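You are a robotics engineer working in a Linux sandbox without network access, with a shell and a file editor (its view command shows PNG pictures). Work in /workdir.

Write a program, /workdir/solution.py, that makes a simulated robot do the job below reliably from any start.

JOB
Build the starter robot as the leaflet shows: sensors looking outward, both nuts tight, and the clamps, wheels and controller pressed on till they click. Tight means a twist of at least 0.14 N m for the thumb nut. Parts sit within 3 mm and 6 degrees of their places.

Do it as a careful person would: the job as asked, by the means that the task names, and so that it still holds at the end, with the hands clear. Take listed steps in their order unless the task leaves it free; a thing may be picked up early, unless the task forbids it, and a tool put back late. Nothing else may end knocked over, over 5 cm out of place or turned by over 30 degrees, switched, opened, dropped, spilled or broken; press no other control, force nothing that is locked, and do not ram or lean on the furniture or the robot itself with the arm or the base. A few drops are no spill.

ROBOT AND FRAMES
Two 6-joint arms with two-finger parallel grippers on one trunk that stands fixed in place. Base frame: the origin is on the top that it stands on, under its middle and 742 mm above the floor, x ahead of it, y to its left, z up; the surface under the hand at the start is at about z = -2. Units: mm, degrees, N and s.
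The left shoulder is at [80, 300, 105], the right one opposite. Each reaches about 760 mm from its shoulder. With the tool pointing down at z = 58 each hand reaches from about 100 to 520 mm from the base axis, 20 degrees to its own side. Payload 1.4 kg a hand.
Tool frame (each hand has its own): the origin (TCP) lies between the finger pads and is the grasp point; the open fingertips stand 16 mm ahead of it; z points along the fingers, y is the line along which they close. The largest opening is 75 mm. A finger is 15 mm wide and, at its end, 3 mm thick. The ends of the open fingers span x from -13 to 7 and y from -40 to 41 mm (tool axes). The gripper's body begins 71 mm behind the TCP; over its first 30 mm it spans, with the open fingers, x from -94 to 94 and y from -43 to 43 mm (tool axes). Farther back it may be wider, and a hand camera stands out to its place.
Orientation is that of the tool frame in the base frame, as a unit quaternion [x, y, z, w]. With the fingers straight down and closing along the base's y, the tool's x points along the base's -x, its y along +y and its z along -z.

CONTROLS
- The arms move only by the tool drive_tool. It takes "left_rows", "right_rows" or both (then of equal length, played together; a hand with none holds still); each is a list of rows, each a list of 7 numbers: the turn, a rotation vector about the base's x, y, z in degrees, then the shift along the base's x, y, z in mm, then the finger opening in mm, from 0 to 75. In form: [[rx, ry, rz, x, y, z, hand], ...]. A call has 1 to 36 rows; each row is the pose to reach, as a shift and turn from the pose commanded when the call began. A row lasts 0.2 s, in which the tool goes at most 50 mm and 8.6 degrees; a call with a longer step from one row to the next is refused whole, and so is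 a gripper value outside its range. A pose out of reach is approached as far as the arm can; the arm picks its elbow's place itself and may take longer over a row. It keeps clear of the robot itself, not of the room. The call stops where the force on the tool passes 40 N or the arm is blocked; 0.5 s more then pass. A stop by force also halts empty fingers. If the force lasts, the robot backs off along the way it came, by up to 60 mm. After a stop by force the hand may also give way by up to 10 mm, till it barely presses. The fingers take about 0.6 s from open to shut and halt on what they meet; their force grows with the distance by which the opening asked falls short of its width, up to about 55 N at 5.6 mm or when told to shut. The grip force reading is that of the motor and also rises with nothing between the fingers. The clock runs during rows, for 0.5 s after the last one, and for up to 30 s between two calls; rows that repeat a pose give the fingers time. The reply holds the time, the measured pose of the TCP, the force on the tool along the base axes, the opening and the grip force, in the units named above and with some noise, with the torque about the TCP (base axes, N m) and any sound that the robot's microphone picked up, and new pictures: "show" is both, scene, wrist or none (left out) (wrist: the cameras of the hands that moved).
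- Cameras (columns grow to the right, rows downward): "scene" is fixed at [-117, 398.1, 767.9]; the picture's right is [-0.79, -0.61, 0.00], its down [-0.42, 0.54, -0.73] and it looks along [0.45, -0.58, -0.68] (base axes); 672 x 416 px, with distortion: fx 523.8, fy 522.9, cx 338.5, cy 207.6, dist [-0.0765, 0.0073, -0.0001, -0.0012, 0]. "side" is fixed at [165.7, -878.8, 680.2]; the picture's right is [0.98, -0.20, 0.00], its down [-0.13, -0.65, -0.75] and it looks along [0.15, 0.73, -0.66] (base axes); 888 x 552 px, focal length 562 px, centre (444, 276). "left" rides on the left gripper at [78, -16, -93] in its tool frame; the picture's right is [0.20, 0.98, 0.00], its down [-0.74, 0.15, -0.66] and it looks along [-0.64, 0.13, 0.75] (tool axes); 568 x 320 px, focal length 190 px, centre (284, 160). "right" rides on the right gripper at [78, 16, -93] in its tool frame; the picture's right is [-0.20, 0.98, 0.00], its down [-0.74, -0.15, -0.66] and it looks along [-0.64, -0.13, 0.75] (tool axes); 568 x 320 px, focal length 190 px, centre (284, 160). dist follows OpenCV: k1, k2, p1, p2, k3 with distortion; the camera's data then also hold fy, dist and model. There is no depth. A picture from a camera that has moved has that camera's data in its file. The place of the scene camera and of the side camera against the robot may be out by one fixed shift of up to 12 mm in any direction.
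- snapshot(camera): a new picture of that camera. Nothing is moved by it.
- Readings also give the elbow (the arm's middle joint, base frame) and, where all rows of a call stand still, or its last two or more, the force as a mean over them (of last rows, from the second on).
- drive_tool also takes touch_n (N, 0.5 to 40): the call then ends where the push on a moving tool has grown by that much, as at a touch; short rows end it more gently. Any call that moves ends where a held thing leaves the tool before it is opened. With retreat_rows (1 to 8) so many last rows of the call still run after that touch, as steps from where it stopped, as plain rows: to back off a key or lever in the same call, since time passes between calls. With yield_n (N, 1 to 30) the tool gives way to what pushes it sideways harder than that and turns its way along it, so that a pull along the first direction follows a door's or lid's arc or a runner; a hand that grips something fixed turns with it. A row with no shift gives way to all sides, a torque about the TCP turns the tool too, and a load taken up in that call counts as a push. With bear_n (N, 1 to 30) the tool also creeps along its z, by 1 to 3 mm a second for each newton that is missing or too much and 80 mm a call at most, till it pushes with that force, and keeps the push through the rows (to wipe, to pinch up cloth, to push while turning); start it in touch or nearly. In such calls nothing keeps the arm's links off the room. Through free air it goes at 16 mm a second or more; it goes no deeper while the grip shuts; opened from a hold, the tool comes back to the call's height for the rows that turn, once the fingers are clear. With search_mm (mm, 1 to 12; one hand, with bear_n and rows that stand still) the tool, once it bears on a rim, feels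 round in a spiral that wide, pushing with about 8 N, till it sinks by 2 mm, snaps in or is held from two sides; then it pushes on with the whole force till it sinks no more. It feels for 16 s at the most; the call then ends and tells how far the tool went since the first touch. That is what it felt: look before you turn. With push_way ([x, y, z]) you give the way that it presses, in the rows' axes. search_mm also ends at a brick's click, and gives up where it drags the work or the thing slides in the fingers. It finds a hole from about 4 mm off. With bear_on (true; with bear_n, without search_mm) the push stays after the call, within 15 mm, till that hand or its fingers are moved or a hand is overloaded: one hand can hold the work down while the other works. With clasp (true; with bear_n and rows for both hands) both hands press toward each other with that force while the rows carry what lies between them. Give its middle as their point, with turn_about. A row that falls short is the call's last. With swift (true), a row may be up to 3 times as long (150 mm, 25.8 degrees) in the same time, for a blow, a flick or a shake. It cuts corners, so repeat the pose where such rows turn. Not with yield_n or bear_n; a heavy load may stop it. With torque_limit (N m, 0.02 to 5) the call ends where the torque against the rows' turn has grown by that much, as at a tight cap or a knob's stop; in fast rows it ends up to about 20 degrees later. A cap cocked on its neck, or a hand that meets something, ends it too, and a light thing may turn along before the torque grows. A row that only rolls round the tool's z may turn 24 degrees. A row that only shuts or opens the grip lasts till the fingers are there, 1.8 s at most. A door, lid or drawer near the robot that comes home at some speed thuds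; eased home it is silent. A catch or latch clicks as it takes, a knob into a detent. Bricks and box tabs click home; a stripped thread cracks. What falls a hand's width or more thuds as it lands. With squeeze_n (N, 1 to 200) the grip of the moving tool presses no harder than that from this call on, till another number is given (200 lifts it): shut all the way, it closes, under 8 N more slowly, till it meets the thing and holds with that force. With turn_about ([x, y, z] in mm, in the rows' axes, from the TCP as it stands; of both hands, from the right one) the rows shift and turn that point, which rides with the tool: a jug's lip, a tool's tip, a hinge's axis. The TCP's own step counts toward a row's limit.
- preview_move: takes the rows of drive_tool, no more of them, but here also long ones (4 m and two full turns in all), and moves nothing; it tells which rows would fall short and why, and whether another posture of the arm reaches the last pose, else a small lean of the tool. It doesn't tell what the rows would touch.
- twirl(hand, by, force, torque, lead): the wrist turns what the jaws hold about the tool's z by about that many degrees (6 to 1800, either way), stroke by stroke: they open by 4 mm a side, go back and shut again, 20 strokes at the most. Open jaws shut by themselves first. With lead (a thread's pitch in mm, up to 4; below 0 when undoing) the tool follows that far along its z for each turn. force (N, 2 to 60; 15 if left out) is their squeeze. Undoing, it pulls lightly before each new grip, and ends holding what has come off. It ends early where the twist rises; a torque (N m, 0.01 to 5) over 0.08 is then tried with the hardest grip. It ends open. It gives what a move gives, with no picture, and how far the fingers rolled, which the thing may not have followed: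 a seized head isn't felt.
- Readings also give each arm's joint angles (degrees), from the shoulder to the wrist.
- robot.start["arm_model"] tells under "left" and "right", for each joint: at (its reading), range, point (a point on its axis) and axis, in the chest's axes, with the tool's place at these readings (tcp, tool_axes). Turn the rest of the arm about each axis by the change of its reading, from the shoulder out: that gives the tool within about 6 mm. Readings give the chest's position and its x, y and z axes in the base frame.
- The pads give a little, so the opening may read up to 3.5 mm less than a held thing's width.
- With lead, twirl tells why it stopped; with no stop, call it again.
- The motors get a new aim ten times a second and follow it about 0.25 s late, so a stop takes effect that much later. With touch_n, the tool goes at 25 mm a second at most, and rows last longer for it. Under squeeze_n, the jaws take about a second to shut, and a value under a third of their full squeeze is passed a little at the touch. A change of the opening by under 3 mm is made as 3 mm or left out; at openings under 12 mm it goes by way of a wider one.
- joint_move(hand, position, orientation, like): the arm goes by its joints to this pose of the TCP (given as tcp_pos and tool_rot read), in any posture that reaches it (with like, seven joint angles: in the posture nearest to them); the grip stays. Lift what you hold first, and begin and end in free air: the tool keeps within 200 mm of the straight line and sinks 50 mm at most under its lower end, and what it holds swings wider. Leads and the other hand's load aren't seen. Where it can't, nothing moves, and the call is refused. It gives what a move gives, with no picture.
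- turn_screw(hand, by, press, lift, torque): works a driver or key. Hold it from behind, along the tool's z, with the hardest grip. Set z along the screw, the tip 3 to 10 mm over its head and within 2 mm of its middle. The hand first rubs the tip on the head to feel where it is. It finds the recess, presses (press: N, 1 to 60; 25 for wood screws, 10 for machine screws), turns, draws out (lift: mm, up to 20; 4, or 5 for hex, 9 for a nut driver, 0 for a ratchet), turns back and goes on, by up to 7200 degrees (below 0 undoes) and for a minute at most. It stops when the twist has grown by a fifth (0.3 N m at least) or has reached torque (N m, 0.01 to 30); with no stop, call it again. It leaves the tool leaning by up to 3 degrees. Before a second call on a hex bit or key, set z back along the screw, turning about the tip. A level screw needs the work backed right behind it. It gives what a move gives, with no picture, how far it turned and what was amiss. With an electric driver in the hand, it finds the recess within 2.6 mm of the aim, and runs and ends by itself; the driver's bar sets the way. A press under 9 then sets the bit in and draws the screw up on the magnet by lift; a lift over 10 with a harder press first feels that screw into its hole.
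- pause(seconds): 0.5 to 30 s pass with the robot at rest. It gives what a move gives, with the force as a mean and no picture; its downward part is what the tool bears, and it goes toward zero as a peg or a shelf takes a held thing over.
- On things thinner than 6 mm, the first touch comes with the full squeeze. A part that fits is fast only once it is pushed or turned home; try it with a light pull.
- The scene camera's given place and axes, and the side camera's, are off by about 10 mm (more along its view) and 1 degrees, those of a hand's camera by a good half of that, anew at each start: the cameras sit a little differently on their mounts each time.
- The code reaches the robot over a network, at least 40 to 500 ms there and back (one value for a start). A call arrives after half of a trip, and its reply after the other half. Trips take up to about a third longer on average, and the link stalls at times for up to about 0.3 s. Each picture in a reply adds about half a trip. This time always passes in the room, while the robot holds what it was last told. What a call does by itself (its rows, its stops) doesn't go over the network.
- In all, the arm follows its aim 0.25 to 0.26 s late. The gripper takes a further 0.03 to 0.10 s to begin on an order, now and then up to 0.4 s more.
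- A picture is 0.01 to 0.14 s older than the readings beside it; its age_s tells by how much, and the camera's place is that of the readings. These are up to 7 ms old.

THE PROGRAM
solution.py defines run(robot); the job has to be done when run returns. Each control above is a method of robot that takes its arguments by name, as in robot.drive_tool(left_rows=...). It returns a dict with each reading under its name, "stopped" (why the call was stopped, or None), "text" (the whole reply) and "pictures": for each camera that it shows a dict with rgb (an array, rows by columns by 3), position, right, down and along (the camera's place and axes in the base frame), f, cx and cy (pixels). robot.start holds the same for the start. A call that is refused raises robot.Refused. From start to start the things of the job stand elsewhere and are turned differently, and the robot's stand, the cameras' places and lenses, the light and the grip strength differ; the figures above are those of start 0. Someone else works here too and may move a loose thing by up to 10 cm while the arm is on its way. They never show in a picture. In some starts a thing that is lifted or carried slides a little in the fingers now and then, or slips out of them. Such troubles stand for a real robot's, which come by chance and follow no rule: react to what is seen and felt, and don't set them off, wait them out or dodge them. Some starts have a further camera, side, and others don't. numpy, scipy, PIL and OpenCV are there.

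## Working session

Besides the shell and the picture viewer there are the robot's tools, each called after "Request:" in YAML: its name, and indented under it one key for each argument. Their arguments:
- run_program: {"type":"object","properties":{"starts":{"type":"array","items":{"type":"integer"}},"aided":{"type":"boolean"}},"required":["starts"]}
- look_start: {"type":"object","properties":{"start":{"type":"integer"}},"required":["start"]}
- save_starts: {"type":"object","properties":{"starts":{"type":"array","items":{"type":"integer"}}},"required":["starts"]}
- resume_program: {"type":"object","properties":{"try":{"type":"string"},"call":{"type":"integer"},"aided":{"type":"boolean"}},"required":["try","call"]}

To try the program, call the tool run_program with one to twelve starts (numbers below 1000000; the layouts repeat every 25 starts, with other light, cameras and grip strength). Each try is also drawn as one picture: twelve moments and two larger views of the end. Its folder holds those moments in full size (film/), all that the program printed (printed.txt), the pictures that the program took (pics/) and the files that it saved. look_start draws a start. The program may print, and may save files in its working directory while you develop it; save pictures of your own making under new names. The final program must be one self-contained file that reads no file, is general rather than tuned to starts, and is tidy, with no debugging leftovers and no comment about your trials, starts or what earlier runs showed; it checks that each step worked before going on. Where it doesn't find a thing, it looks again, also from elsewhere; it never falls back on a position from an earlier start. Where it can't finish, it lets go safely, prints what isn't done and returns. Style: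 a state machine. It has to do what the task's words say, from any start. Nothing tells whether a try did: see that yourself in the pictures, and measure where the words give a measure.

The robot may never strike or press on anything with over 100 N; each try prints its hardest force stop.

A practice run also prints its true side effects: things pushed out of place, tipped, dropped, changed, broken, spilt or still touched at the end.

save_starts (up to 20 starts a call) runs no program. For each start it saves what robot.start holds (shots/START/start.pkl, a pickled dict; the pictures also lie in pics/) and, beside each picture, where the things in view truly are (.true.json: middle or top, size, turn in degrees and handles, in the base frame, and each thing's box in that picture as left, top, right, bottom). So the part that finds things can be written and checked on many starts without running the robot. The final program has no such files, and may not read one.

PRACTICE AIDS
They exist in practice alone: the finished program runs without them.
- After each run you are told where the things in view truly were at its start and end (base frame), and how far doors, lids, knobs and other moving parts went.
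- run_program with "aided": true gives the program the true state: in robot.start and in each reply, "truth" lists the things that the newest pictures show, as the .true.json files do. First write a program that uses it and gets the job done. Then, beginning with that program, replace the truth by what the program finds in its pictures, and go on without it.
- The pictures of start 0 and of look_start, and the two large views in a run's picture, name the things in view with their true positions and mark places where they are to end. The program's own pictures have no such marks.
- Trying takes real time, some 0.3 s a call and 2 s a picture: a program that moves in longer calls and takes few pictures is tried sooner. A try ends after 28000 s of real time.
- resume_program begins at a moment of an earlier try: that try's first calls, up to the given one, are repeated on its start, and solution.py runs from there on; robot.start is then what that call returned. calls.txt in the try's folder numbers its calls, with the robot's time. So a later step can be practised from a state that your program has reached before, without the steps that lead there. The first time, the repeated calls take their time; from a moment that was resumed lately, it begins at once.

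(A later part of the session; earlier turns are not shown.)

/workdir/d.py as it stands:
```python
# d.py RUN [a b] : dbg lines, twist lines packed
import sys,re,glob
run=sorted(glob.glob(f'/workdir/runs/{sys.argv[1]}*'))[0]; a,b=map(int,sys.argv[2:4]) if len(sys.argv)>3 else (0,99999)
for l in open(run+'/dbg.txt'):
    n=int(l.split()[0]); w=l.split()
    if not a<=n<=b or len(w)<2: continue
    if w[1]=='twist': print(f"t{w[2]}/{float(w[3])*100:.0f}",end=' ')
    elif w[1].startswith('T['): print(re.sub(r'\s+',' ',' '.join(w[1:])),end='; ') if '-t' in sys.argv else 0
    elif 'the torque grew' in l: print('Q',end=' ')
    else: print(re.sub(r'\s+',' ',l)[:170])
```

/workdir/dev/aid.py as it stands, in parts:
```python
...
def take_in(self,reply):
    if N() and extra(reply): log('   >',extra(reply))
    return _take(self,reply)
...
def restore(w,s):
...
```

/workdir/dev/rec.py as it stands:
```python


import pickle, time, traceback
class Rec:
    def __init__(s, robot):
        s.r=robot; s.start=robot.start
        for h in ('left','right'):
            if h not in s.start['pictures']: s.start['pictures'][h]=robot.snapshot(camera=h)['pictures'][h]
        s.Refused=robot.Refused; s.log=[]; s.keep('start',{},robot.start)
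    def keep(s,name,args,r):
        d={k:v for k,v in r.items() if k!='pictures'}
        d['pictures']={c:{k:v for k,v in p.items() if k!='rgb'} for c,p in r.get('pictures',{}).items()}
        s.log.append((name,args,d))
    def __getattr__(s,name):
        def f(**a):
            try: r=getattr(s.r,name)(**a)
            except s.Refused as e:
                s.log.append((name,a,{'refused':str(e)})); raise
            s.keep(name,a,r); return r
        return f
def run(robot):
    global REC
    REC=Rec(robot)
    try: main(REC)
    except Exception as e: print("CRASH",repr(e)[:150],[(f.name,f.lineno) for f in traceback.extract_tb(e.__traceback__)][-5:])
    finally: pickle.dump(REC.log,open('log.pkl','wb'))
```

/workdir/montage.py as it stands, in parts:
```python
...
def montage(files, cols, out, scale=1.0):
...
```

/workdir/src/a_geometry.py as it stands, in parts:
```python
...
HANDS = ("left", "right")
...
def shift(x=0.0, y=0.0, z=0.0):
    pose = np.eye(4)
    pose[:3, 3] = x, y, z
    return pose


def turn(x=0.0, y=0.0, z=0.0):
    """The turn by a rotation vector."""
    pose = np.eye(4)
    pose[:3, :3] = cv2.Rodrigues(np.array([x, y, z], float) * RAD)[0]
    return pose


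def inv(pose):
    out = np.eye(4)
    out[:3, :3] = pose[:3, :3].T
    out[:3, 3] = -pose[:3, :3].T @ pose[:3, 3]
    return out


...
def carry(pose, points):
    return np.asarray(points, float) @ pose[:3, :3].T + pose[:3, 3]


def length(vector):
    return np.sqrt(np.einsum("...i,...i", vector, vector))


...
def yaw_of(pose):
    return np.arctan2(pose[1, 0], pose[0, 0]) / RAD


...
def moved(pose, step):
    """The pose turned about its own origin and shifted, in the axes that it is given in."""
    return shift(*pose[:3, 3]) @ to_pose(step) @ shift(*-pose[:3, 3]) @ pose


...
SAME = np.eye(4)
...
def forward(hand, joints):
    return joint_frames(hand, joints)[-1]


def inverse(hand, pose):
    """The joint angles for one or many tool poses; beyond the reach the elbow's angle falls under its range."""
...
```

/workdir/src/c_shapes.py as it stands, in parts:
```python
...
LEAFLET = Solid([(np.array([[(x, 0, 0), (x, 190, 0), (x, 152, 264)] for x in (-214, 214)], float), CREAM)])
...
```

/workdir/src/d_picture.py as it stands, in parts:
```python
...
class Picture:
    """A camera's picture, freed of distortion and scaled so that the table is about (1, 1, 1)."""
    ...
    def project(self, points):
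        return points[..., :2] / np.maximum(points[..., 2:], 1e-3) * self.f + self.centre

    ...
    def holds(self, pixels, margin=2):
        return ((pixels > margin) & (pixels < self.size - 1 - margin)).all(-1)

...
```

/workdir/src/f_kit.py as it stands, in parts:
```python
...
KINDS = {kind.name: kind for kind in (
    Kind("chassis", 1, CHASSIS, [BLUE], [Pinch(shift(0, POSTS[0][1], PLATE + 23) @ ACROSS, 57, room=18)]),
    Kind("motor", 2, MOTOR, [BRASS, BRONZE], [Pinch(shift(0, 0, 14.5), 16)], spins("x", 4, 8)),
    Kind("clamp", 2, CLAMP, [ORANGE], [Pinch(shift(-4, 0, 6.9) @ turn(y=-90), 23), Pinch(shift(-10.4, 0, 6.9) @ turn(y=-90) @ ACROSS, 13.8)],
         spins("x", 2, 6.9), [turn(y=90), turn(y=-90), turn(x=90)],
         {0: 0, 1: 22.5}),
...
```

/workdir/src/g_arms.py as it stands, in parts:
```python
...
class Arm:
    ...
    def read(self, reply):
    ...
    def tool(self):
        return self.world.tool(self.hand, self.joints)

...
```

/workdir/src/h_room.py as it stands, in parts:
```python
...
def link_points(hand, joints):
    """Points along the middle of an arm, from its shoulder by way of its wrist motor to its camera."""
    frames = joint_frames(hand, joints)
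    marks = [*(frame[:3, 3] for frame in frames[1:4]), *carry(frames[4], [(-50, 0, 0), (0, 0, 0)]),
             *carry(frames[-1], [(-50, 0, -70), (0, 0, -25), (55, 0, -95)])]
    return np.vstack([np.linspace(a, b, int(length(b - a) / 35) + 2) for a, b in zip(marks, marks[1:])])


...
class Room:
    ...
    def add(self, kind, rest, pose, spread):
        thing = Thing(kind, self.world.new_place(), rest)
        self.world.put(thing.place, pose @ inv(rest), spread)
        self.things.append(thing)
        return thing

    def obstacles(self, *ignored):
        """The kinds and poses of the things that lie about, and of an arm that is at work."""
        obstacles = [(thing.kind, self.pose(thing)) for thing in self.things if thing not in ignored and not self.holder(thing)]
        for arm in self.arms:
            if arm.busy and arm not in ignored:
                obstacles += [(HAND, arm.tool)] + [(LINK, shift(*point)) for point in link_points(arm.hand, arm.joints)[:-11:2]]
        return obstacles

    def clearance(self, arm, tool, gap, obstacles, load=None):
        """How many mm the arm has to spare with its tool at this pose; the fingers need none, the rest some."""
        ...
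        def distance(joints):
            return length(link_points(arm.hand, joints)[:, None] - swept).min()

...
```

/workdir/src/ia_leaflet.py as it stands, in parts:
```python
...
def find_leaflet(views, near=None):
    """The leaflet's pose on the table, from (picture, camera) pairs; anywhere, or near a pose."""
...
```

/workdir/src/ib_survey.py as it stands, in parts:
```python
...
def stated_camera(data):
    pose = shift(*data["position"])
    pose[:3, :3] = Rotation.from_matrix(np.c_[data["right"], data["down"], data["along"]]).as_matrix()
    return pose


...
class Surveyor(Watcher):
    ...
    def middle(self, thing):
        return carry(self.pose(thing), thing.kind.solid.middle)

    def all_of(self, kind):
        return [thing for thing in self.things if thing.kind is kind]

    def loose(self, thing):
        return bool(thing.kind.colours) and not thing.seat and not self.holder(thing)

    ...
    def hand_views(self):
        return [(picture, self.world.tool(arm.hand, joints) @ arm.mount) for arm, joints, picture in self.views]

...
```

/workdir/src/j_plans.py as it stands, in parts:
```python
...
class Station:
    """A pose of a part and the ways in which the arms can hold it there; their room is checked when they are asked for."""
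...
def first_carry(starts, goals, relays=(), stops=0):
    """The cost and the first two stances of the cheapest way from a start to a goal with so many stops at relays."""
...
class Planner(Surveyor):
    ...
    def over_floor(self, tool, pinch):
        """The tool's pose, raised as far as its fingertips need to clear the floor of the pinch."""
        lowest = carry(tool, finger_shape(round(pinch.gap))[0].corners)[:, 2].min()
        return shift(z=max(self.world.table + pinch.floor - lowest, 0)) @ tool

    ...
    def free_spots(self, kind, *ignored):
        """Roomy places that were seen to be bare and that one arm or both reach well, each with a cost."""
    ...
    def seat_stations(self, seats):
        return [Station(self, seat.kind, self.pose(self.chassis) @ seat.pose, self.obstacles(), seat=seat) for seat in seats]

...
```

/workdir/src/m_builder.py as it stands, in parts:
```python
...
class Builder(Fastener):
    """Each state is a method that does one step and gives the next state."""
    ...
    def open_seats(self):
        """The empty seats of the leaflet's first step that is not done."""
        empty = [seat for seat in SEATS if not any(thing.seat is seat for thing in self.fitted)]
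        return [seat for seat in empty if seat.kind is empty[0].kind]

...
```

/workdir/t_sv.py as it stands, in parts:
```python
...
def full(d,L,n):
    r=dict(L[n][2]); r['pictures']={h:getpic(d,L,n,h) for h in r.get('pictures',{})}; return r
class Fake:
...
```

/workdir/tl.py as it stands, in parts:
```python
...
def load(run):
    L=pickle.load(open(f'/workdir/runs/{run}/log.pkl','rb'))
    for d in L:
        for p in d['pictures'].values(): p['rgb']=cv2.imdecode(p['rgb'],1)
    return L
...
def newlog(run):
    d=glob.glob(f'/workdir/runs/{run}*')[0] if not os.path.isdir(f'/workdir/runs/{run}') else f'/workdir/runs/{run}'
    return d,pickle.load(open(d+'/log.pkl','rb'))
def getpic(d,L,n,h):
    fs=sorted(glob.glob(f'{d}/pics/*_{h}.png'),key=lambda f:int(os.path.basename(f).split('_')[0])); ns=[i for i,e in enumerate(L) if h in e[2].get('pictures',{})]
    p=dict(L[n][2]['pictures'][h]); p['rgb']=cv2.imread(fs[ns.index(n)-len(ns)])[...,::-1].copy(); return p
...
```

```bash
cd /workdir && cat > t_l2.py <<'E'
from t_sv import *
import t_sv
d,L=newlog('039_start2'); t_sv.REC=Rec(Fake(full(d,L,0))); w=Builder(t_sv.REC)
fixed = [data for camera, data in w.robot.start["pictures"].items() if camera not in HANDS]
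pose,score=find_leaflet([(Picture(data), stated_camera(data)) for data in fixed] + w.hand_views())
print('first',pose[:3,3],yaw_of(pose),score,len(fixed))
w.leaflet=w.add(KINDS['leaflet'],SAME,pose,0)
for n in range(1,11):
    nm,a,r=L[n]; w.take_in(r)
    for arm in w.arms:
        if arm.hand in r.get('pictures',{}):
            w.views.append((arm,arm.joints,Picture(getpic(d,L,n,arm.hand))))
            p,s=find_leaflet(w.hand_views()[-10:],pose); print(n,arm.hand,arm.tool[:3,3],'refined',p[:3,3],round(yaw_of(p)),round(s))
a=w.arms[0]; a.read(L[9][2]); T0=forward('left',a.joints)
for row in L[10][1]['left_rows']:
    T=moved(T0,np.array(row[:6])); print(T[:3,3].round(), round(w.clearance(a,T,14,w.obstacles()),1), round(LEAFLET.distance(carry(inv(pose),link_points('left',inverse('left',T))),200)))
E
python3 t_l2.py
```

```text
first [469.4  30.7   0. ] -34.00000000000001 257.8159 2
2 right [ 455.8 -194.7  106.4] refined [492.3  66.    0. ] -33 45
3 right [ 468.2 -298.3  102.2] refined [492.3  66.    0. ] -33 45
4 right [ 350.2 -136.8  106.8] refined [492.3  66.    0. ] -33 45
5 right [296.2 -66.4 109.7] refined [492.3  66.    0. ] -33 45
6 right [ 241.3 -251.4  106.6] refined [492.3  66.    0. ] -33 45
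7 right [ 570.2 -304.9  111.5] refined [492.3  66.    0. ] -33 45
8 right [ 550.1 -436.7  104.9] refined [492.3  66.    0. ] -33 45
[399. 294. 115.] -84.6 7
[399. 288. 115.] -77.7 3
[398. 282. 114.] -70.6 -2
[397. 276. 114.] -63.4 -7
[397. 270. 114.] -56.1 -12
[396. 264. 114.] -48.6 -18
[395. 258. 114.] -45.2 -23
[394. 252. 114.] -52.1 -27
[392. 247. 113.] -59.0 -29
[391. 241. 113.] -64.8 -31
[390. 235. 113.] -59.3 -33
[388. 229. 113.] -55.9 -34
[387. 224. 113.] -58.8 -30
[385. 218. 113.] -59.8 -25
[383. 212. 113.] -56.1 -20
[381. 207. 112.] -51.5 -15
[379. 201. 112.] -46.5 -10
[377. 196. 112.] -44.5 -5
[375. 190. 112.] -39.1 0
[373. 185. 112.] -34.5 4
[371. 179. 112.] -29.8 9
[368. 174. 111.] -25.1 14
[366. 169. 111.] -20.3 19
[363. 163. 111.] -15.5 24
[361. 158. 111.] -10.6 29
[358. 153. 111.] -5.7 34
[355. 148. 111.] -0.7 39
[352. 143. 110.] 4.4 44
[349. 138. 110.] 9.5 49
[346. 133. 110.] 11.9 54
[343. 128. 110.] 13.0 59
[340. 123. 110.] 13.9 64
[337. 118. 110.] 16.2 69
[330. 108. 109.] 20.0 79
[315.  90. 109.] 22.0 99
[299.  73. 108.] 22.0 119
```

```bash
cd /workdir && cat > t_l2.py <<'E'
from t_sv import *
import t_sv
d,L=newlog('039_start2'); t_sv.REC=Rec(Fake(full(d,L,0))); w=Builder(t_sv.REC)
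P=shift(469.4,30.7)@turn(z=-34)
ims=[]
for c,p in w.robot.start['pictures'].items():
    if c=='right': continue
    cam=stated_camera(p); im=np.ascontiguousarray(p['rgb'][...,::-1]); pic=Picture(p)
    C=np.array([(-214,0,0),(214,0,0),(214,152,264),(-214,152,264)],float)
    for a,b in zip(C,np.roll(C,1,0)):
        q=carry(inv(cam)@P,np.linspace(a,b,40)); q=q[q[:,2]>10]
        for u in pic.project(q): cv2.circle(im,tuple(np.clip(u,-999,9999).astype(int).tolist()),1,(0,0,255),-1)
    ims.append(cv2.resize(im,(640,400)))
montage(ims,2,'/tmp/m.png')
E
python3 t_l2.py
```

```text
(no output)
```

View /tmp/m.png

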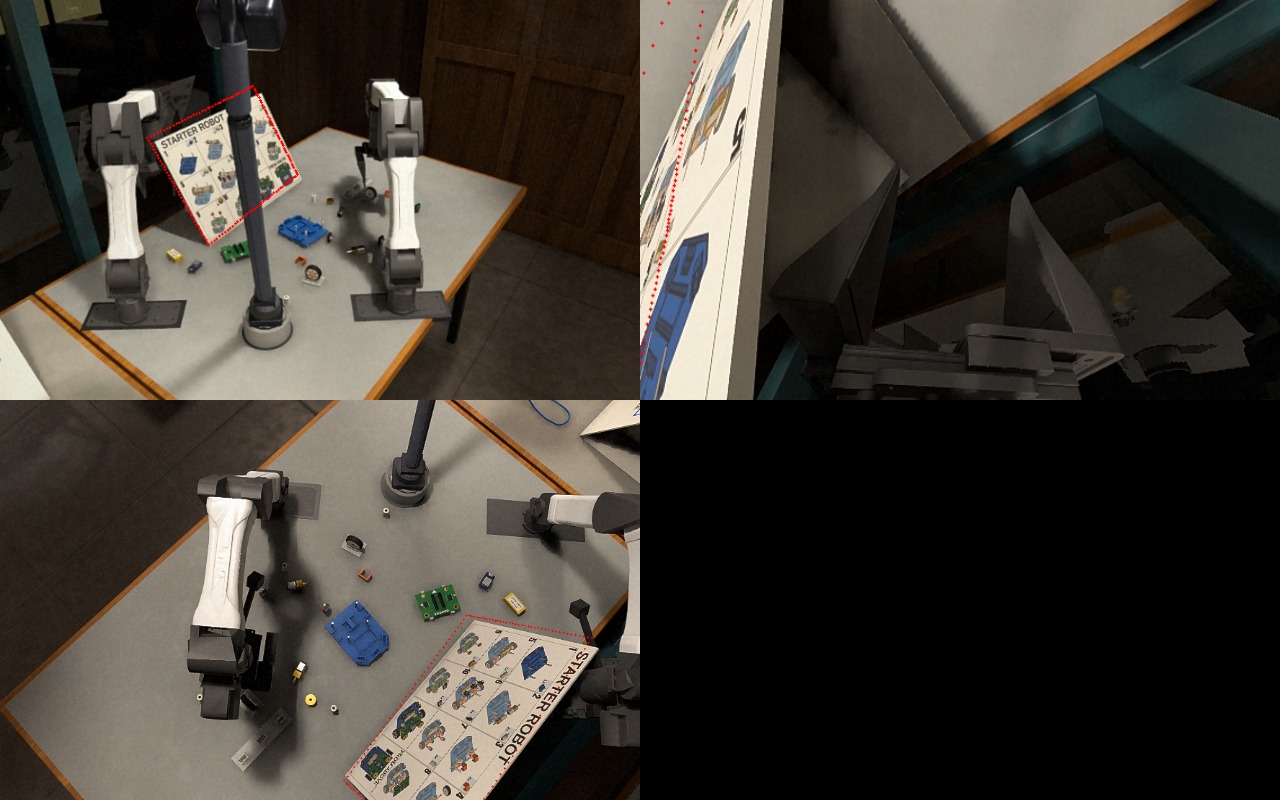

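```bash
cd /workdir && cat > off.py <<'E'
# offline restore: from off import *; w,L=at('039_start12',33)
from t_sv import *
import t_sv
def at(run,n=None):
    d,L=newlog(run); t_sv.REC=Rec(Fake(full(d,L,0))); w=Builder(t_sv.REC)
    ns=sorted(int(re.findall(r'_(\d+).pkl',f)[0]) for f in glob.glob(d+'/state_*.pkl')); n=max(k for k in ns if n is None or k<=n)
    w.take_in(L[n][2]); restore(w,pickle.load(open(f'{d}/state_{n}.pkl','rb'))); return w,L
def show(w):
    print('; '.join(f"{t.kind.name} {w.middle(t)[:2].round().astype(int).tolist()} {yaw_of(w.pose(t)):.0f}{'' if t.sure or not w.loose(t) else '?'}{'' if t.offset is SAME else '*'}" for t in w.things if not t.seat))
E
cat > t_a.py <<'E'
from off import *
w,L=at('039_start12'); show(w)
seats=w.open_seats(); goals=w.seat_stations(seats)
for th in w.all_of(KINDS['motor']):
    s=Station(w,th.kind,w.pose(th),w.obstacles(th)); print(w.middle(th),s.bounds.min(1),first_carry([s],[s])[0],s.bounds.min(1))
for g in goals: print(g.bounds.min(1),first_carry([g],[g])[0])
print(w.free_spots(KINDS['motor']))
E
python3 t_a.py; python3 d.py 039_start12 | head
```

```text
leaflet [537, 141] -84; clamp [126, -139] -30; spacer [231, 5] 0; spacer [155, 48] -1; chassis [314, 102] 171; clamp [177, 155] 28; wheel [191, -89] -61; sensor [238, -162] 156; strip [310, -174] 97; sensor [267, -270] 106; nut [268, -48] 2; spacer [272, 208] 1; spacer [341, -81] -0; deck [298, 371] -78; wheel [207, 283] 86; motor [98, 187] 77; nut [434, -269] -1; controller [140, 320] 10?; battery [214, 436] 44; motor [84, 65] -44
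[ 98.  187.3   1. ] [ 0.3 32.8] inf [inf inf]
[84.1 65.4  1. ] [ 0. 15.] inf [inf inf]
[1.7 1.9] 3.315068493150684
[0.3 1.4] 0.6849315068493151
[(array([360., 225.,  10.]), np.float64(26.141713320731327)), (array([135., -25.,  10.]), np.float64(26.667865845564386)), (array([360., 500.,  10.]), np.float64(26.703720265870654)), (array([ 410., -150.,   10.]), np.float64(26.06673191024154)), (array([385., -25.,  10.]), np.float64(26.634390506272382)), (array([210.,  75.,  10.]), np.float64(28.0320219345407))]
33 TROUBLE no motor can be brought to its place [('choose', 2180), ('plan', 1786)] 
33 TROUBLE no motor can be brought to its place [('choose', 2180), ('plan', 1786)] 
33 TROUBLE no motor can be brought to its place [('choose', 2180), ('plan', 1786)] 
33 TROUBLE no motor can be brought to its place [('choose', 2180), ('plan', 1786)] 
```

```bash
cd /workdir && cat > t_a.py <<'E'
from off import *
w,L=at('039_start12'); print(w.world.table, [ (t['name'],t['centre']) for t in L[0][2]['truth'] if 'motor' in t['name']])
for th in w.all_of(KINDS['motor']):
    s=Station(w,th.kind,w.pose(th),w.obstacles(th))
    for side in (0,1):
      c=s.costs[side]; o=np.argsort(c.ravel())[:6]
      for k in o:
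        i,tw=np.unravel_index(k,c.shape); tool=w.over_floor(s.tools[i,tw],th.kind.grasps[i].pinch); arm=w.arms[side]
        if not np.isfinite(c[i,tw]): continue
        r=[(round(w.clearance(arm,T,30,[]),1),[(ob[0].name,round(v,1)) for ob in s.obstacles if (v:=w.clearance(arm,T,30,[ob]))<min(w.clearance(arm,T,30,[]),1)]) for T in (tool,s.hovers[i,tw])]
        print(side,round(c[i,tw],1),tool[:3,2],r)
E
python3 t_a.py
```

```text
-6.999875926807793 [('square motor', [103.0, 185.0, 0.0]), ('square motor', [87.0, 64.0, 0.0]), ('motor clamp', [181.0, 152.0, -1.0]), ('motor clamp', [127.0, -141.0, -1.0])]
0 0.3 [ 0.   0.2 -1. ] [(np.float64(-19.1), []), (np.float64(-11.5), [])]
0 0.3 [ 0.   0.2 -1. ] [(np.float64(-19.1), []), (np.float64(-10.3), [])]
0 0.3 [-0. -0. -1.] [(np.float64(-31.0), []), (np.float64(-26.5), [])]
0 0.9 [ 0. -0. -1.] [(np.float64(-31.0), []), (np.float64(-31.0), [])]
0 1.3 [ 0.1  0.4 -0.9] [(np.float64(-5.8), []), (np.float64(-15.6), [])]
0 1.3 [ 0.1  0.4 -0.9] [(np.float64(-5.8), []), (np.float64(-11.4), [])]
1 32.8 [ 0.   0.2 -1. ] [(np.float64(-26.5), []), (np.float64(-17.6), [])]
1 32.8 [ 0.   0.2 -1. ] [(np.float64(-26.5), []), (np.float64(-17.6), [])]
1 33.7 [ 0.1  0.4 -0.9] [(np.float64(-10.6), []), (np.float64(-15.3), [])]
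1 33.7 [ 0.1  0.4 -0.9] [(np.float64(-10.6), []), (np.float64(-13.3), [])]
1 35.3 [ 0.1  0.5 -0.8] [(np.float64(-24.5), []), (np.float64(-34.4), [])]
1 35.3 [ 0.1  0.5 -0.8] [(np.float64(-24.5), []), (np.float64(-37.5), [])]
0 0.0 [ 0. -0. -1.] [(np.float64(-11.3), []), (np.float64(-3.5), [])]
0 0.0 [-0. -0. -1.] [(np.float64(-11.3), []), (np.float64(-11.3), [])]
0 0.3 [-0.1  0.1 -1. ] [(np.float64(-11.0), []), (np.float64(-4.9), [])]
0 0.3 [ 0.1 -0.1 -1. ] [(np.float64(-11.5), []), (np.float64(-6.0), [])]
0 0.3 [-0.1  0.1 -1. ] [(np.float64(-11.0), []), (np.float64(-9.0), [])]
0 0.3 [ 0.1 -0.1 -1. ] [(np.float64(-11.5), []), (np.float64(-11.4), [])]
1 15.0 [-0. -0. -1.] [(np.float64(-11.7), []), (np.float64(-11.7), [])]
1 15.0 [-0.  0. -1.] [(np.float64(-11.7), []), (np.float64(-3.5), [])]
1 15.3 [-0.1  0.1 -1. ] [(np.float64(-12.0), []), (np.float64(-3.7), [])]
1 15.3 [-0.1  0.1 -1. ] [(np.float64(-12.0), []), (np.float64(-11.7), [])]
1 16.2 [-0.3  0.3 -0.9] [(np.float64(-12.3), []), (np.float64(-8.3), [])]
1 16.2 [-0.3  0.3 -0.9] [(np.float64(-12.3), []), (np.float64(-3.4), [])]
```

```bash
cd /workdir && cat > t_a.py <<'E'
from off import *
w,L=at('039_start12'); d,_=newlog('039_start12'); c=[]
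for n in range(34):
    for arm in w.arms:
        if arm.hand in L[n][2].get('pictures',{}):
            arm.read(L[n][2]); pic=Picture(getpic(d,L,n,arm.hand))
            for nm,P in (('trunk',(0,0,50)),('base',(80,300,50))):
                q=carry(inv(arm.camera),P)
                if q[2]>30 and pic.holds(pic.project(q),20): c.append((nm,round(length(q)),n,arm.hand,pic.project(q).round()))
for x in sorted(c,key=lambda x:x[:2]): print(x)
E
python3 t_a.py
```

```text
('base', 233, 25, 'left', array([61., 82.]))
('base', 326, 16, 'right', array([285., 246.]))
('base', 498, 30, 'right', array([ 26., 242.]))
('base', 574, 13, 'right', array([501., 269.]))
('trunk', 233, 29, 'right', array([161., 173.]))
('trunk', 239, 30, 'right', array([196., 193.]))
('trunk', 240, 25, 'left', array([401., 167.]))
('trunk', 472, 33, 'left', array([158., 255.]))
('trunk', 557, 10, 'right', array([508., 267.]))
('trunk', 603, 26, 'left', array([ 25., 249.]))
```

```bash
cd /workdir && cat > t_a.py <<'E'
from off import *
w,L=at('039_start12'); d,_=newlog('039_start12'); ims=[]
for n,h in ((25,0),(29,1)):
    arm=w.arms[h]; arm.read(L[n][2]); p=getpic(d,L,n,arm.hand); pic=Picture(p); im=cv2.resize(np.ascontiguousarray((255*(p['rgb'][...,::-1]/255.)**.7).astype(np.uint8)),None,fx=1.5,fy=1.5)
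    a=np.linspace(0,6.28,50)
    for (x,y),r,z in [((0,0),62,-7),((0,0),62,30),((0,0),45,70),((0,0),35,120),((80,300),55,0),((80,300),45,50)]:
        q=carry(inv(arm.camera),np.c_[x+r*np.cos(a),y+r*np.sin(a),z+0*a]); q=q[q[:,2]>10]
        for u in pic.project(q)*1.5: cv2.circle(im,tuple(np.clip(u,-999,9999).astype(int).tolist()),1,(0,0,255),-1)
    ims.append(im)
montage(ims,1,'/tmp/m.png')
E
python3 t_a.py
```

```text
(no output)
```

View /tmp/m.png

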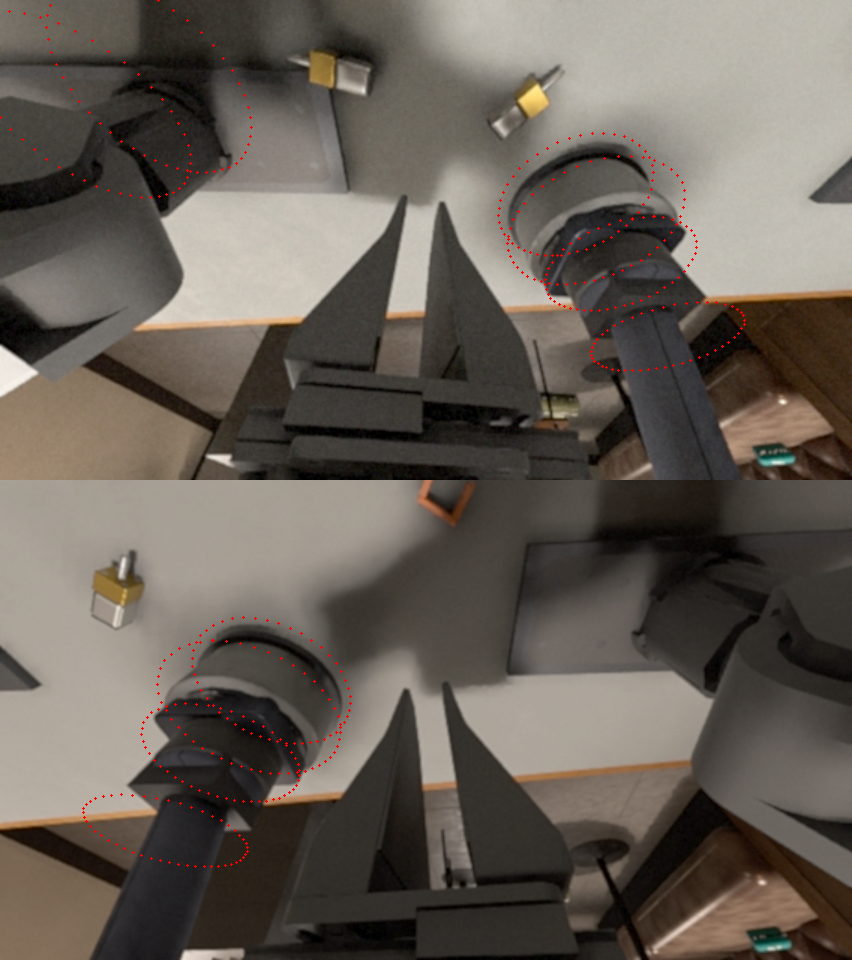

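```bash
cd /workdir && cat t_plan.py | head -40; cat ed.py; for s in 0 3 6 8 15 19; do echo "== $s"; python3 d.py 039_start$s | grep -E "TROUBLE|fitted|plan|slide| > " | cut -c1-130 | tail -28; done
```

```text
from t_sv import *
import t_sv
for run in sys.argv[1:]:
    d,L=newlog(run); t_sv.REC=Rec(Fake(full(d,L,0))); import tl; tl.log=log; tl.tilts=tilts; w=Handler(t_sv.REC)
    st,cov,things=[e[2]['notes']['world'] for e in L if 'world' in e[2].get('notes',{})][0]; w.world.state=st
    w.things=[Thing(KINDS[k],p,SAME) for k,p,o in things]; w.leaflet=w.all_of(KINDS['leaflet'])[0]; print(run,w.pose(w.chassis)[:2,3])
    for s0 in SEATS:
        seats=[s for s in SEATS if s.kind is s0.kind and not any(t.seat is s for t in w.things)]
        for k in range(4):
            t=time.time()
            try: th,a,b=w.plan(seats)
            except Trouble as e: print(e,round(time.time()-t)); break
            if time.time()-t>2: print('   t',round(time.time()-t))
            if b.station.seat: th.place,th.offset,th.seat=w.chassis.place,b.station.seat.pose,b.station.seat; break
            th.offset=b.station.rest; P=b.station.lies@inv(th.offset); w.world.state[th.place]=P[0,3],P[1,3],yaw_of(P)
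def sub(p,a,b,n=1):
    import glob
    p=p if '/' in p or p.endswith('.py') else glob.glob(f'/workdir/src/{p}_*.py')[0]
    s=open(p).read(); assert a in s,(p,a); open(p,'w').write(s.replace(a,b) if n==0 else s.replace(a,b,n))
def cut(p,a,z,b):
    """replace from a up to (not including) z"""
    import glob
    p=p if '/' in p or p.endswith('.py') else glob.glob(f'/workdir/src/{p}_*.py')[0]
    s=open(p).read(); i=s.index(a); j=s.index(z,i+1) if z else len(s); open(p,'w').write(s[:i]+b+s[j:])
== 0
17 plan motor 0 right [ 241.2 -119.7] [ 327.9 -208.7] [0, 0] 
47 fitted motor True 0.0 0.46 T[286, -229, 23]-11/0 [ 0 0 -1]/90 
47 plan motor 4 right [ 402.3 -252.5] [ 280.2 -199.7] [0, 0] 
73 fitted motor True 0.0 0.2 T[303, -231, 23]-7/0 [ 0 0 -1]/90 
73 plan clamp 31 left [424.6 133.3] [210. -6.9] [34, -45] 
95 plan clamp 8 right [210.8 -0.4] [ 319.3 -208.2] [11, 11] 
218 TROUBLE the clamp does not go in [('deliver', 2207), ('fit', 1988)] 
220 plan clamp 10 right [ 348.8 -205. ] [ 295.2 -194.8] [11] 
321 TROUBLE the clamp does not go in [('deliver', 2207), ('fit', 1988)] 
323 plan clamp 14 right [ 303.8 -181.4] [ 344.5 -181.9] [11] 
431 TROUBLE the clamp does not go in [('deliver', 2207), ('fit', 1988)] 
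433 plan clamp 10 right [ 357.5 -178.1] [ 350.9 -173. ] [11] 
534 TROUBLE the clamp does not go in [('deliver', 2207), ('fit', 1988)] 
== 3
203 plan wheel 0 left [340.6 342. ] [298. 223.2] [0, 0] 
223 fitted wheel False 3.4 0.73 T[240, 204, 18]-133/0 [-3 1 -1]/90 
232 > heard: snap 
234 fitted wheel True 1.0 0.59 T[239, 204, 18]-134/0 [-1 0 -1]/90 
234 plan wheel 0 left [159.8 21.2] [218.1 141.6] [0, 0] 
234 TROUBLE the right arm cannot get out of the way [('take', 2202), ('pick', 1820), ('straddle', 1812), ('travel', 1059)] 
236 plan wheel 3 left [159.8 21.2] [218.1 141.6] [0, 0] 
236 TROUBLE the right arm cannot get out of the way [('take', 2202), ('pick', 1820), ('straddle', 1812), ('travel', 1059)] 
236 plan wheel 6 left [159.8 21.2] [218.1 141.6] [-11, -11] 
258 fitted wheel False 2.5 0.73 T[241, 209, 18]-134/0 - 
267 > heard: snap 
269 fitted wheel True 1.0 0.5 T[241, 210, 18]-134/0 - 
269 plan battery 27 left [616.2 360.6] [410. 250.] [-23, -23] 
292 plan battery 1 left [409.2 249.7] [224.8 217.1] [0, 0] 
313 fitted battery True 0.9 0.84 T[242, 210, 18]-134/0 [0 0 0]/0 
313 plan sensor 0 left [426.1 103.3] [229.8 257.4] [0, 0] 
342 fitted sensor True 0.6 0.66 T[238, 209, 18]-134/0 [ 0 0 -1]/3 
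342 plan sensor 19 left [447.5 148.1] [410. 250.] [-23, -23] 
362 plan sensor 3 left [410.9 248.7] [181.6 210.1] [11, 11] 
390 fitted sensor True 0.3 0.65 T[250, 210, 18]-134/0 [-1 0 -1]/2 
390 plan sensor 23 right [ 204.7 -147.2] [410. 175.] [-34, -34] 
390 TROUBLE the right arm has no free way [('take', 2202), ('pick', 1820), ('straddle', 1812), ('travel', 1057)] 
390 plan sensor 28 right [ 204.7 -147.2] [410. 175.] [-34, -34] 
390 TROUBLE the right arm has no free way [('take', 2202), ('pick', 1820), ('straddle', 1812), ('travel', 1057)] 
390 plan sensor 35 right [ 204.7 -147.2] [410. 175.] [-34, -34] 
390 TROUBLE the right arm has no free way [('take', 2202), ('pick', 1820), ('straddle', 1812), ('travel', 1057)] 
390 plan sensor 42 left [ 204.7 -147.2] [260. 450.] [-23, -23] 
390 TROUBLE the right arm cannot get out of the way [('take', 2202), ('pick', 1820), ('straddle', 1812), ('travel', 1059)] 
== 6
22 plan motor 2 right [230.7 -70.8] [ 317.4 -113.3] [0, 0] 
79 TROUBLE the chassis is not where it was [('deliver', 2207), ('fit', 1986), ('line_up', 1909), ('watch', 1802)] 
84 plan motor 3 right [ 161.6 -349.4] [ 360.2 -109.2] [0] 
139 fitted motor True 0.0 0.22 T[445, -81, 23]-175/0 [0 0 2]/84 
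139 plan motor 28 left [170.2 124.5] [360. 125.] [0, 0] 
159 plan motor 13 right [365. 130.9] [ 431.6 -113.1] [-23, -23] 
174 TROUBLE the chassis is not where it was [('deliver', 2207), ('fit', 1983), ('watch', 1802)] 
182 plan motor 6 right [ 416. -102.6] [ 454.1 -107.5] [-23] 
240 fitted motor False 4.5 0.01 T[345, -102, 23]-175/0 [-1 0 2]/105 
241 TROUBLE the chassis is not where it was [('fasten', 2221), ('press_again', 2045), ('straddle', 1812), ('watch', 1802)] 
260 > right hand out of reach, approached as far as the arm can: row 1 (row 1: the arm can't take that pose from this posture; sho
262 fitted motor False 6.6 0.53 T[346, -103, 23]-177/0 [-1 -1 2]/105 
262 TROUBLE the motor is not fast [('fasten', 2223)] 
275 > stopped in row 11 (right hand): the force on the tool passed its limit at 47 N (the readings are from after the stop); the c
280 fitted motor False 6.6 0.0 T[300, -84, 37]-178/13 [-3 -1 4]/96 
280 TROUBLE the motor is not fast [('fasten', 2223)] 
283 TROUBLE the chassis is not where it was [('fasten', 2221), ('press_again', 2045), ('straddle', 1812), ('watch', 1802)] 
== 8
38 plan motor 0 left [320. 20.6] [321.3 118.3] [0, 0] 
83 fitted motor False 3.2 0.55 T[287, 150, 20]-69/0 [1 0 2]/91 
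99 fitted motor False 2.6 0.58 T[288, 149, 20]-69/0 [1 0 1]/92 
99 TROUBLE the motor is not fast [('fasten', 2223)] 
117 fitted motor False 2.3 0.57 T[291, 147, 20]-68/0 [ 1 -1 1]/93 
117 TROUBLE the motor is not fast [('fasten', 2223)] 
135 fitted motor True 1.0 0.59 T[294, 144, 20]-68/0 [0 1 0]/93 
135 plan motor 14 left [318.5 248.4] [305. 175.3] [-11, -11] 
160 fitted motor True 0.2 0.55 T[295, 139, 20]-69/0 [ 0 0 -1]/90 
160 plan clamp 36 left [383.6 235.5] [264.9 470.1] [-34, 34] 
179 plan clamp 10 left [260.4 477.6] [304.9 174.8] [0, 0] 
201 fitted clamp False 1.5 0.66 T[293, 140, 20]-70/0 [0 0 1]/0 
207 > heard: snap 
209 fitted clamp True 0.5 0.74 T[293, 140, 20]-70/0 [0 0 0]/0 
229 TROUBLE no clamp was found [('seek_part', 2198)] 
244 TROUBLE no clamp was found [('seek_part', 2198)] 
260 TROUBLE no clamp was found [('seek_part', 2198)] 
261 > right hand out of reach, approached as far as the arm can: row 34 (row 34: the arm would meet the robot's body; short by 6.0
279 TROUBLE no clamp was found [('seek_part', 2198)] 
== 15
19 plan motor 2 right [ 392.6 -100.8] [378. 32.7] [-11, -11] 
46 fitted motor True -0.0 0.69 T[330, 19, 16]-119/0 [-1 -1 0]/90 
46 plan motor 2 right [ 245.5 -114.3] [346.3 -21.2] [0, 0] 
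78 fitted motor True -0.4 0.58 T[341, 31, 16]-117/0 [1 0 0]/91 
78 plan clamp 38 right [ 172.8 -160.9] [ 435. -150.] [0, 0] 
95 plan clamp 25 right [ 435.7 -149.7] [ 364.9 -279.9] [34, -45] 
113 plan clamp 2 right [ 358.6 -275.1] [361.7 -2.6] [0, 0] 
138 fitted clamp False 1.3 0.8 T[342, 32, 16]-117/0 [0 0 2]/0 
154 fitted clamp False 2.6 0.57 T[342, 31, 16]-117/0 [0 0 2]/0 
154 TROUBLE the clamp is not fast [('fasten', 2223)] 
162 > heard: snap 
164 fitted clamp True 0.1 0.82 T[342, 31, 16]-117/0 [ 0 -1 0]/0 
164 plan clamp 55 left [273.5 171.5] [ 435. -150.] [-34, -34] 
178 > stopped in row 1 (left hand): the force on the tool passed its limit at 40 N (the readings are from after the stop); the com
179 TROUBLE the clamp is not where it was [('take', 2202), ('pick', 1826)] 
188 TROUBLE no clamp can be brought to its place [('choose', 2180), ('plan', 1786)] 
188 TROUBLE no clamp can be brought to its place [('choose', 2180), ('plan', 1786)] 
== 19
34 fitted motor True -0.8 0.54 T[323, 23, 17]3/0 [0 0 0]/90 
34 plan motor 2 right [399.1 -95.3] [354.8 45.8] [-11, -11] 
57 fitted motor True 2.0 0.56 T[318, 21, 17]4/0 [0 0 1]/91 
57 plan clamp 40 left [392.6 187.4] [185. 0.] [0, 0] 
76 plan clamp 28 right [185.3 -0.3] [403.1 150. ] [22, -45] 
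95 plan clamp 2 left [408. 150.4] [287.7 36.7] [0, 0] 
118 fitted clamp False 2.0 0.74 T[318, 21, 17]4/0 [0 0 2]/0 
127 > heard: snap 
129 fitted clamp True 1.0 0.67 T[321, 20, 17]4/0 [0 0 0]/0 
129 plan clamp 42 left [491.4 138.5] [185. 0.] [-11, -11] 
146 plan clamp 29 right [184.8 -0.7] [403.1 150. ] [22, -45] 
165 plan clamp 3 left [408.2 149.9] [339.5 36.8] [0, 0] 
277 TROUBLE the clamp does not go in [('deliver', 2207), ('fit', 1988)] 
279 plan clamp 5 left [359.9 24.3] [352.9 24.2] [0] 
381 TROUBLE the clamp does not go in [('deliver', 2207), ('fit', 1988)] 
383 plan clamp 26 left [368.7 9.8] [405.1 145.1] [0] 
391 plan clamp 16 left [410.1 149.7] [360.8 10.3] [-11, -11] 
415 fitted clamp False 1.8 0.68 T[339, -4, 17]1/0 [0 0 2]/0 
427 fitted clamp False 1.7 0.61 T[339, -4, 17]1/0 [-1 -1 2]/0 
427 TROUBLE the clamp is not fast [('fasten', 2223)] 
434 > heard: snap 
436 fitted clamp True 0.8 0.64 T[338, -4, 17]1/0 [ 0 -1 0]/0 
436 plan wheel 13 right [323.7 208.5] [395.3 9.6] [-10, -11] 
457 TROUBLE something is in the way of the wheel [('deliver', 2207), ('fit', 1986), ('line_up', 1913)] 
459 plan wheel 9 right [404. 8.9] [395.1 9.7] [-11] 
467 TROUBLE something is in the way of the wheel [('deliver', 2207), ('fit', 1986), ('line_up', 1913)] 
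469 plan wheel 8 right [402.5 10.2] [395. 9.6] [-11] 
477 TROUBLE something is in the way of the wheel [('deliver', 2207), ('fit', 1986), ('line_up', 1913)] 
```

```bash
cd /workdir && cat ins.py; python3 ins.py 039_start0 95 220 | cut -c1-150; echo; python3 ins.py 039_start19 165 280 | cut -c1-150; sed -n 1,48p src/c_shapes.py
```

```text
# ins.py RUN from to : compact insertion trace
import sys,re
out=[]
for l in open(f'/workdir/runs/{sys.argv[1]}/dbg.txt'):
    n=int(l.split()[0])
    if not int(sys.argv[2])<=n<=int(sys.argv[3]): continue
    w=l.split()[1]; v=re.findall(r'\[([^\]]*)\]',l)
    if w=='plan': out.append('\n'+l.strip()[:70]+'\n')
    elif w in('above','in','wiggled','pushed','tap'):
        e=v[0].split(); out.append(('\n %d '%n if w=='above' else '')+w[0]+'('+','.join(e[3:])+') ')
    elif w in ('>','TROUBLE','fitted'): out.append(' '.join(l.split()[1:])[:70]+' ')
print(''.join(out))

95 plan clamp 8 right [210.8  -0.4] [ 319.3 -208.2] [11, 11]

 113 a(0.3,0.2,19.3) i(0.4,0.9,13.3) i(-0.1,0.3,8.1) i(-0.2,0.1,7.3) w(1.,2.5,7.4) i(-0.3,0.1,7.1) w(1.5,2.1,7.4) i(-0.,0.3,7.5) w(0.8,-1.8,7.3) i(-0.
 139 a(0.7,0.3,18.) i(1.1,0.4,14.1) i(2.4,0.,12.2) i(2.5,0.2,10.1) i(1.7,0.1,7.6) i(1.7,0.1,7.4) w(-0.4,-0.6,7.6) i(1.,0.6,7.5) w(-0.8,1.1,7.6) i(-0.,
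 174 a(-0.4,0.7,18.7) i(2.3,-0.6,13.9) i(1.9,-0.1,10.8) i(1.9,-0.,7.3) i(2.,0.1,7.1) w(0.1,0.4,7.5) i(1.5,0.,7.1) w(-1.1,-0.2,7.4) i(1.4,0.3,7.3) w(0.
 218 a(0.8,-0.1,18.8) TROUBLE the clamp does not go in [('deliver', 2207), ('fit', 1988)] 
220 plan clamp 10 right [ 348.8 -205. ] [ 295.2 -194.8] [11]



165 plan clamp 3 left [408.2 149.9] [339.5  36.8] [0, 0]

 179 a(-0.6,0.3,16.7) i(-0.3,-0.,10.3) i(-0.4,0.1,7.2) i(-0.4,-0.,6.2) i(-0.5,-0.1,6.) w(2.4,-2.7,6.1) i(-0.2,0.1,5.9) w(1.6,-1.7,5.6) i(-0.2,0.1,5.9)
 217 a(-0.5,0.2,15.1) i(1.3,0.1,14.1) i(1.6,-0.2,12.9) i(1.4,0.,11.2) i(1.6,-0.1,10.4) w(-1.1,1.4,6.4) i(-0.,-0.1,5.7) w(-0.7,-1.3,6.2) i(0.2,-0.1,5.7
 242 a(0.3,0.2,18.1) i(0.5,-0.4,13.2) i(-0.,0.,8.3) i(0.2,-0.2,5.7) i(0.3,-0.4,5.7) w(1.6,-1.6,5.7) i(0.4,-0.3,5.7) w(-2.2,-2.7,5.8) i(-0.3,-0.1,5.8) 
 277 a(0.9,-1.,19.8) TROUBLE the clamp does not go in [('deliver', 2207), ('fit', 1988)] 
279 plan clamp 5 left [359.9  24.3] [352.9  24.2] [0]

# ------------------------------------------------------------------ the shapes of the kit, as they lie on the table

BLUE, NAVY, GREEN, JADE, RED = (0.28, 0.53, 1.02), (0.27, 0.3, 0.62), (0.2, 0.72, 0.36), (0.36, 0.84, 0.5), (1.1, 0.2, 0.24)
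ORANGE, YELLOW, BRASS, BRONZE = (1.25, 0.62, 0.22), (1.3, 1.05, 0.2), (1.0, 0.74, 0.26), (0.62, 0.47, 0.17)
WHITE, CREAM, STEEL, GLINT = (1.3, 1.3, 1.3), (1.25, 1.23, 1.15), (0.9, 0.9, 0.92), (1.9, 1.9, 1.9)
GREY, DARK, BLACK, SPOKES = (0.62, 0.62, 0.6), (0.33, 0.33, 0.35), (0.24, 0.23, 0.24), (1.25, 0.98, 0.85)

PLATE = 12.2
AXLE = 27.5
POSTS = ((26.1, 6.5), (-26.1, 6.5), (33.05, 48.55), (-33.05, 48.55))
SLOTS = (shift(0, -52.55), shift(32.05, -42.5) @ turn(z=45), shift(-32.05, -42.5) @ turn(z=-45))
ALONG_X = turn(y=90)

CHASSIS = Solid(paired([rod(*POSTS[2], 5, (0, PLATE - 3.5), DARK, 6)]) + placed(shift(z=PLATE), [
    prism([(-45.9, 59.5), (-45.9, -43.5), (-29.9, -59.5), (29.9, -59.5), (45.9, -43.5), (45.9, 59.5)], (-3.5, 0), BLUE),
    box((-5.75, 5.75), (AXLE - 11.05, AXLE + 11.05), (0, 9.5), BLUE),
    *placed(shift(y=-17.45), rim(22.5, 11.5, 2.3, (0, 4.3), BLUE)),
    *[piece for slot in SLOTS for piece in placed(slot, rim(7.2, 2.75, 2.6, (0, 7.9), BLUE))],
    *paired([*[box(xs, (AXLE + side * 8.4, AXLE + side * 11.15), (0, 6.8), BLUE)
               for xs in ((5.75, 16.4), (31.6, 45.5)) for side in (-1, 1)],
             box((42.4, 45.5), (AXLE - 8.4, AXLE + 8.4), (0, 5.1), BLUE),
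             rod(*POSTS[0], 2.2, (0, 29), STEEL, 10), cone(*POSTS[0], (2.2, 1.3), (29, 31), STEEL, 10),
             rod(*POSTS[2], 2.4, (0, 35), STEEL, 10), cone(*POSTS[2], (2.4, 1.5), (35, 37.3), STEEL, 10)])]))
MOTOR = Solid(placed(shift(z=8) @ ALONG_X, [
    box((-7.2, 7.2), (-7.2, 7.2), (-18.2, -16.2), BLACK), box((-7.5, 7.5), (-7.5, 7.5), (-16.2, 3.4), STEEL),
    box((-8, 8), (-8, 8), (3.4, 18.1), BRASS), rod(0, 0, 1.4, (18.1, 33), GLINT, 8)]))
CLAMP = Solid([box((-9.4, -6.5), (-11.45, 11.45), (0, 13.8), ORANGE),
               *[box((-6.5, 9.4), (side * 8.35, side * 11.45), (0, 13.8), ORANGE) for side in (-1, 1)]])
WHEEL = Solid(placed(shift(z=24) @ ALONG_X, [
    rod(0, 0, 20, (-5.4, 5.4), BLACK, 24), rod(0, 0, 16, (-5.9, 0), CREAM, 24), rod(0, 0, 16, (0, 5.9), SPOKES, 24),
    rod(0, 0, 2.8, (-5.92, -5.9), DARK, 12)]))
BATTERY = Solid([box((-21.9, 21.9), (-11, 11), (0, 15), YELLOW), box((-17, 17), (-8, 8), (15, 15.02), WHITE)])
SENSOR = Solid([box((-7, 7), (-2.5, 2.5), (0, 8), BLACK), box((-9, 9), (-3.9, 3.9), (8, 28), BLACK),
                box((-8.8, 8.8), (3.9, 4.1), (8.2, 27.8), GREEN),
                *ball(4.5, -5.9, 18.6, 3.4, RED), *ball(-4.5, -5.9, 18.6, 3.4, WHITE)])
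SPACER = Solid([rod(0, 0, 6, (0, 23.9), CREAM), rod(0, 0, 2.9, (23.9, 23.92), GREY, 12)])
DECK = Solid([box((-41.9, 41.9), (-27.9, 27.9), (12, 14), JADE), prism([(-5.5, -20.2), (0, -26.8), (5.5, -20.2)], (14, 14.02), WHITE),
              *paired([box((4.8, 10.4), (-17.4, 17.4), (14, 21.6), BLACK), box((20.7, 32.8), (-6.9, 5.2), (14, 15.1), DARK),
                       rod(37.2, -2, 2.5, (14, 19.6), STEEL, 10),
                       *[rod(x, y - AXLE, radius, (14, top), colour, 12) for x, y in POSTS[::2]
                         for radius, top, colour in ((4.85, 14.02, BRONZE), (2.8, 14.04, GREY))]])])
NUT = Solid([rod(0, 0, 5.8, (0, 5.6), BRONZE), rod(0, 0, 11, (5.6, 15), BRASS, 20), rod(0, 0, 2.5, (15, 15.02), BLACK, 12)])
CONTROLLER = Solid([box((-10, 10), (-18.5, 18.5), (7, 8.6), NAVY), box((-6.8, 6.8), (-12.8, 4.5), (8.6, 17.6), STEEL),
                    box((-4, 4), (13, 18.8), (8.6, 11.8), WHITE), *paired([box((7, 8.2), (-15, 15), (0, 7), BRONZE)])])
STRIP = Solid([box((-70, 70), (-18, 18), (0, 2), WHITE),
               *[piece for x in (-52, 0, 52) for piece in placed(shift(x), rim(7.8, 3, 2.6, (2, 8), WHITE))]])
WHEEL_STAND = Solid([box((-18, 18), (-24, 24), (0, 3), WHITE), box((-9, 9), (-16, 16), (3, 12), WHITE)])
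DECK_STAND = Solid([rod(0, 0, 42, (0, 12), WHITE)])
```

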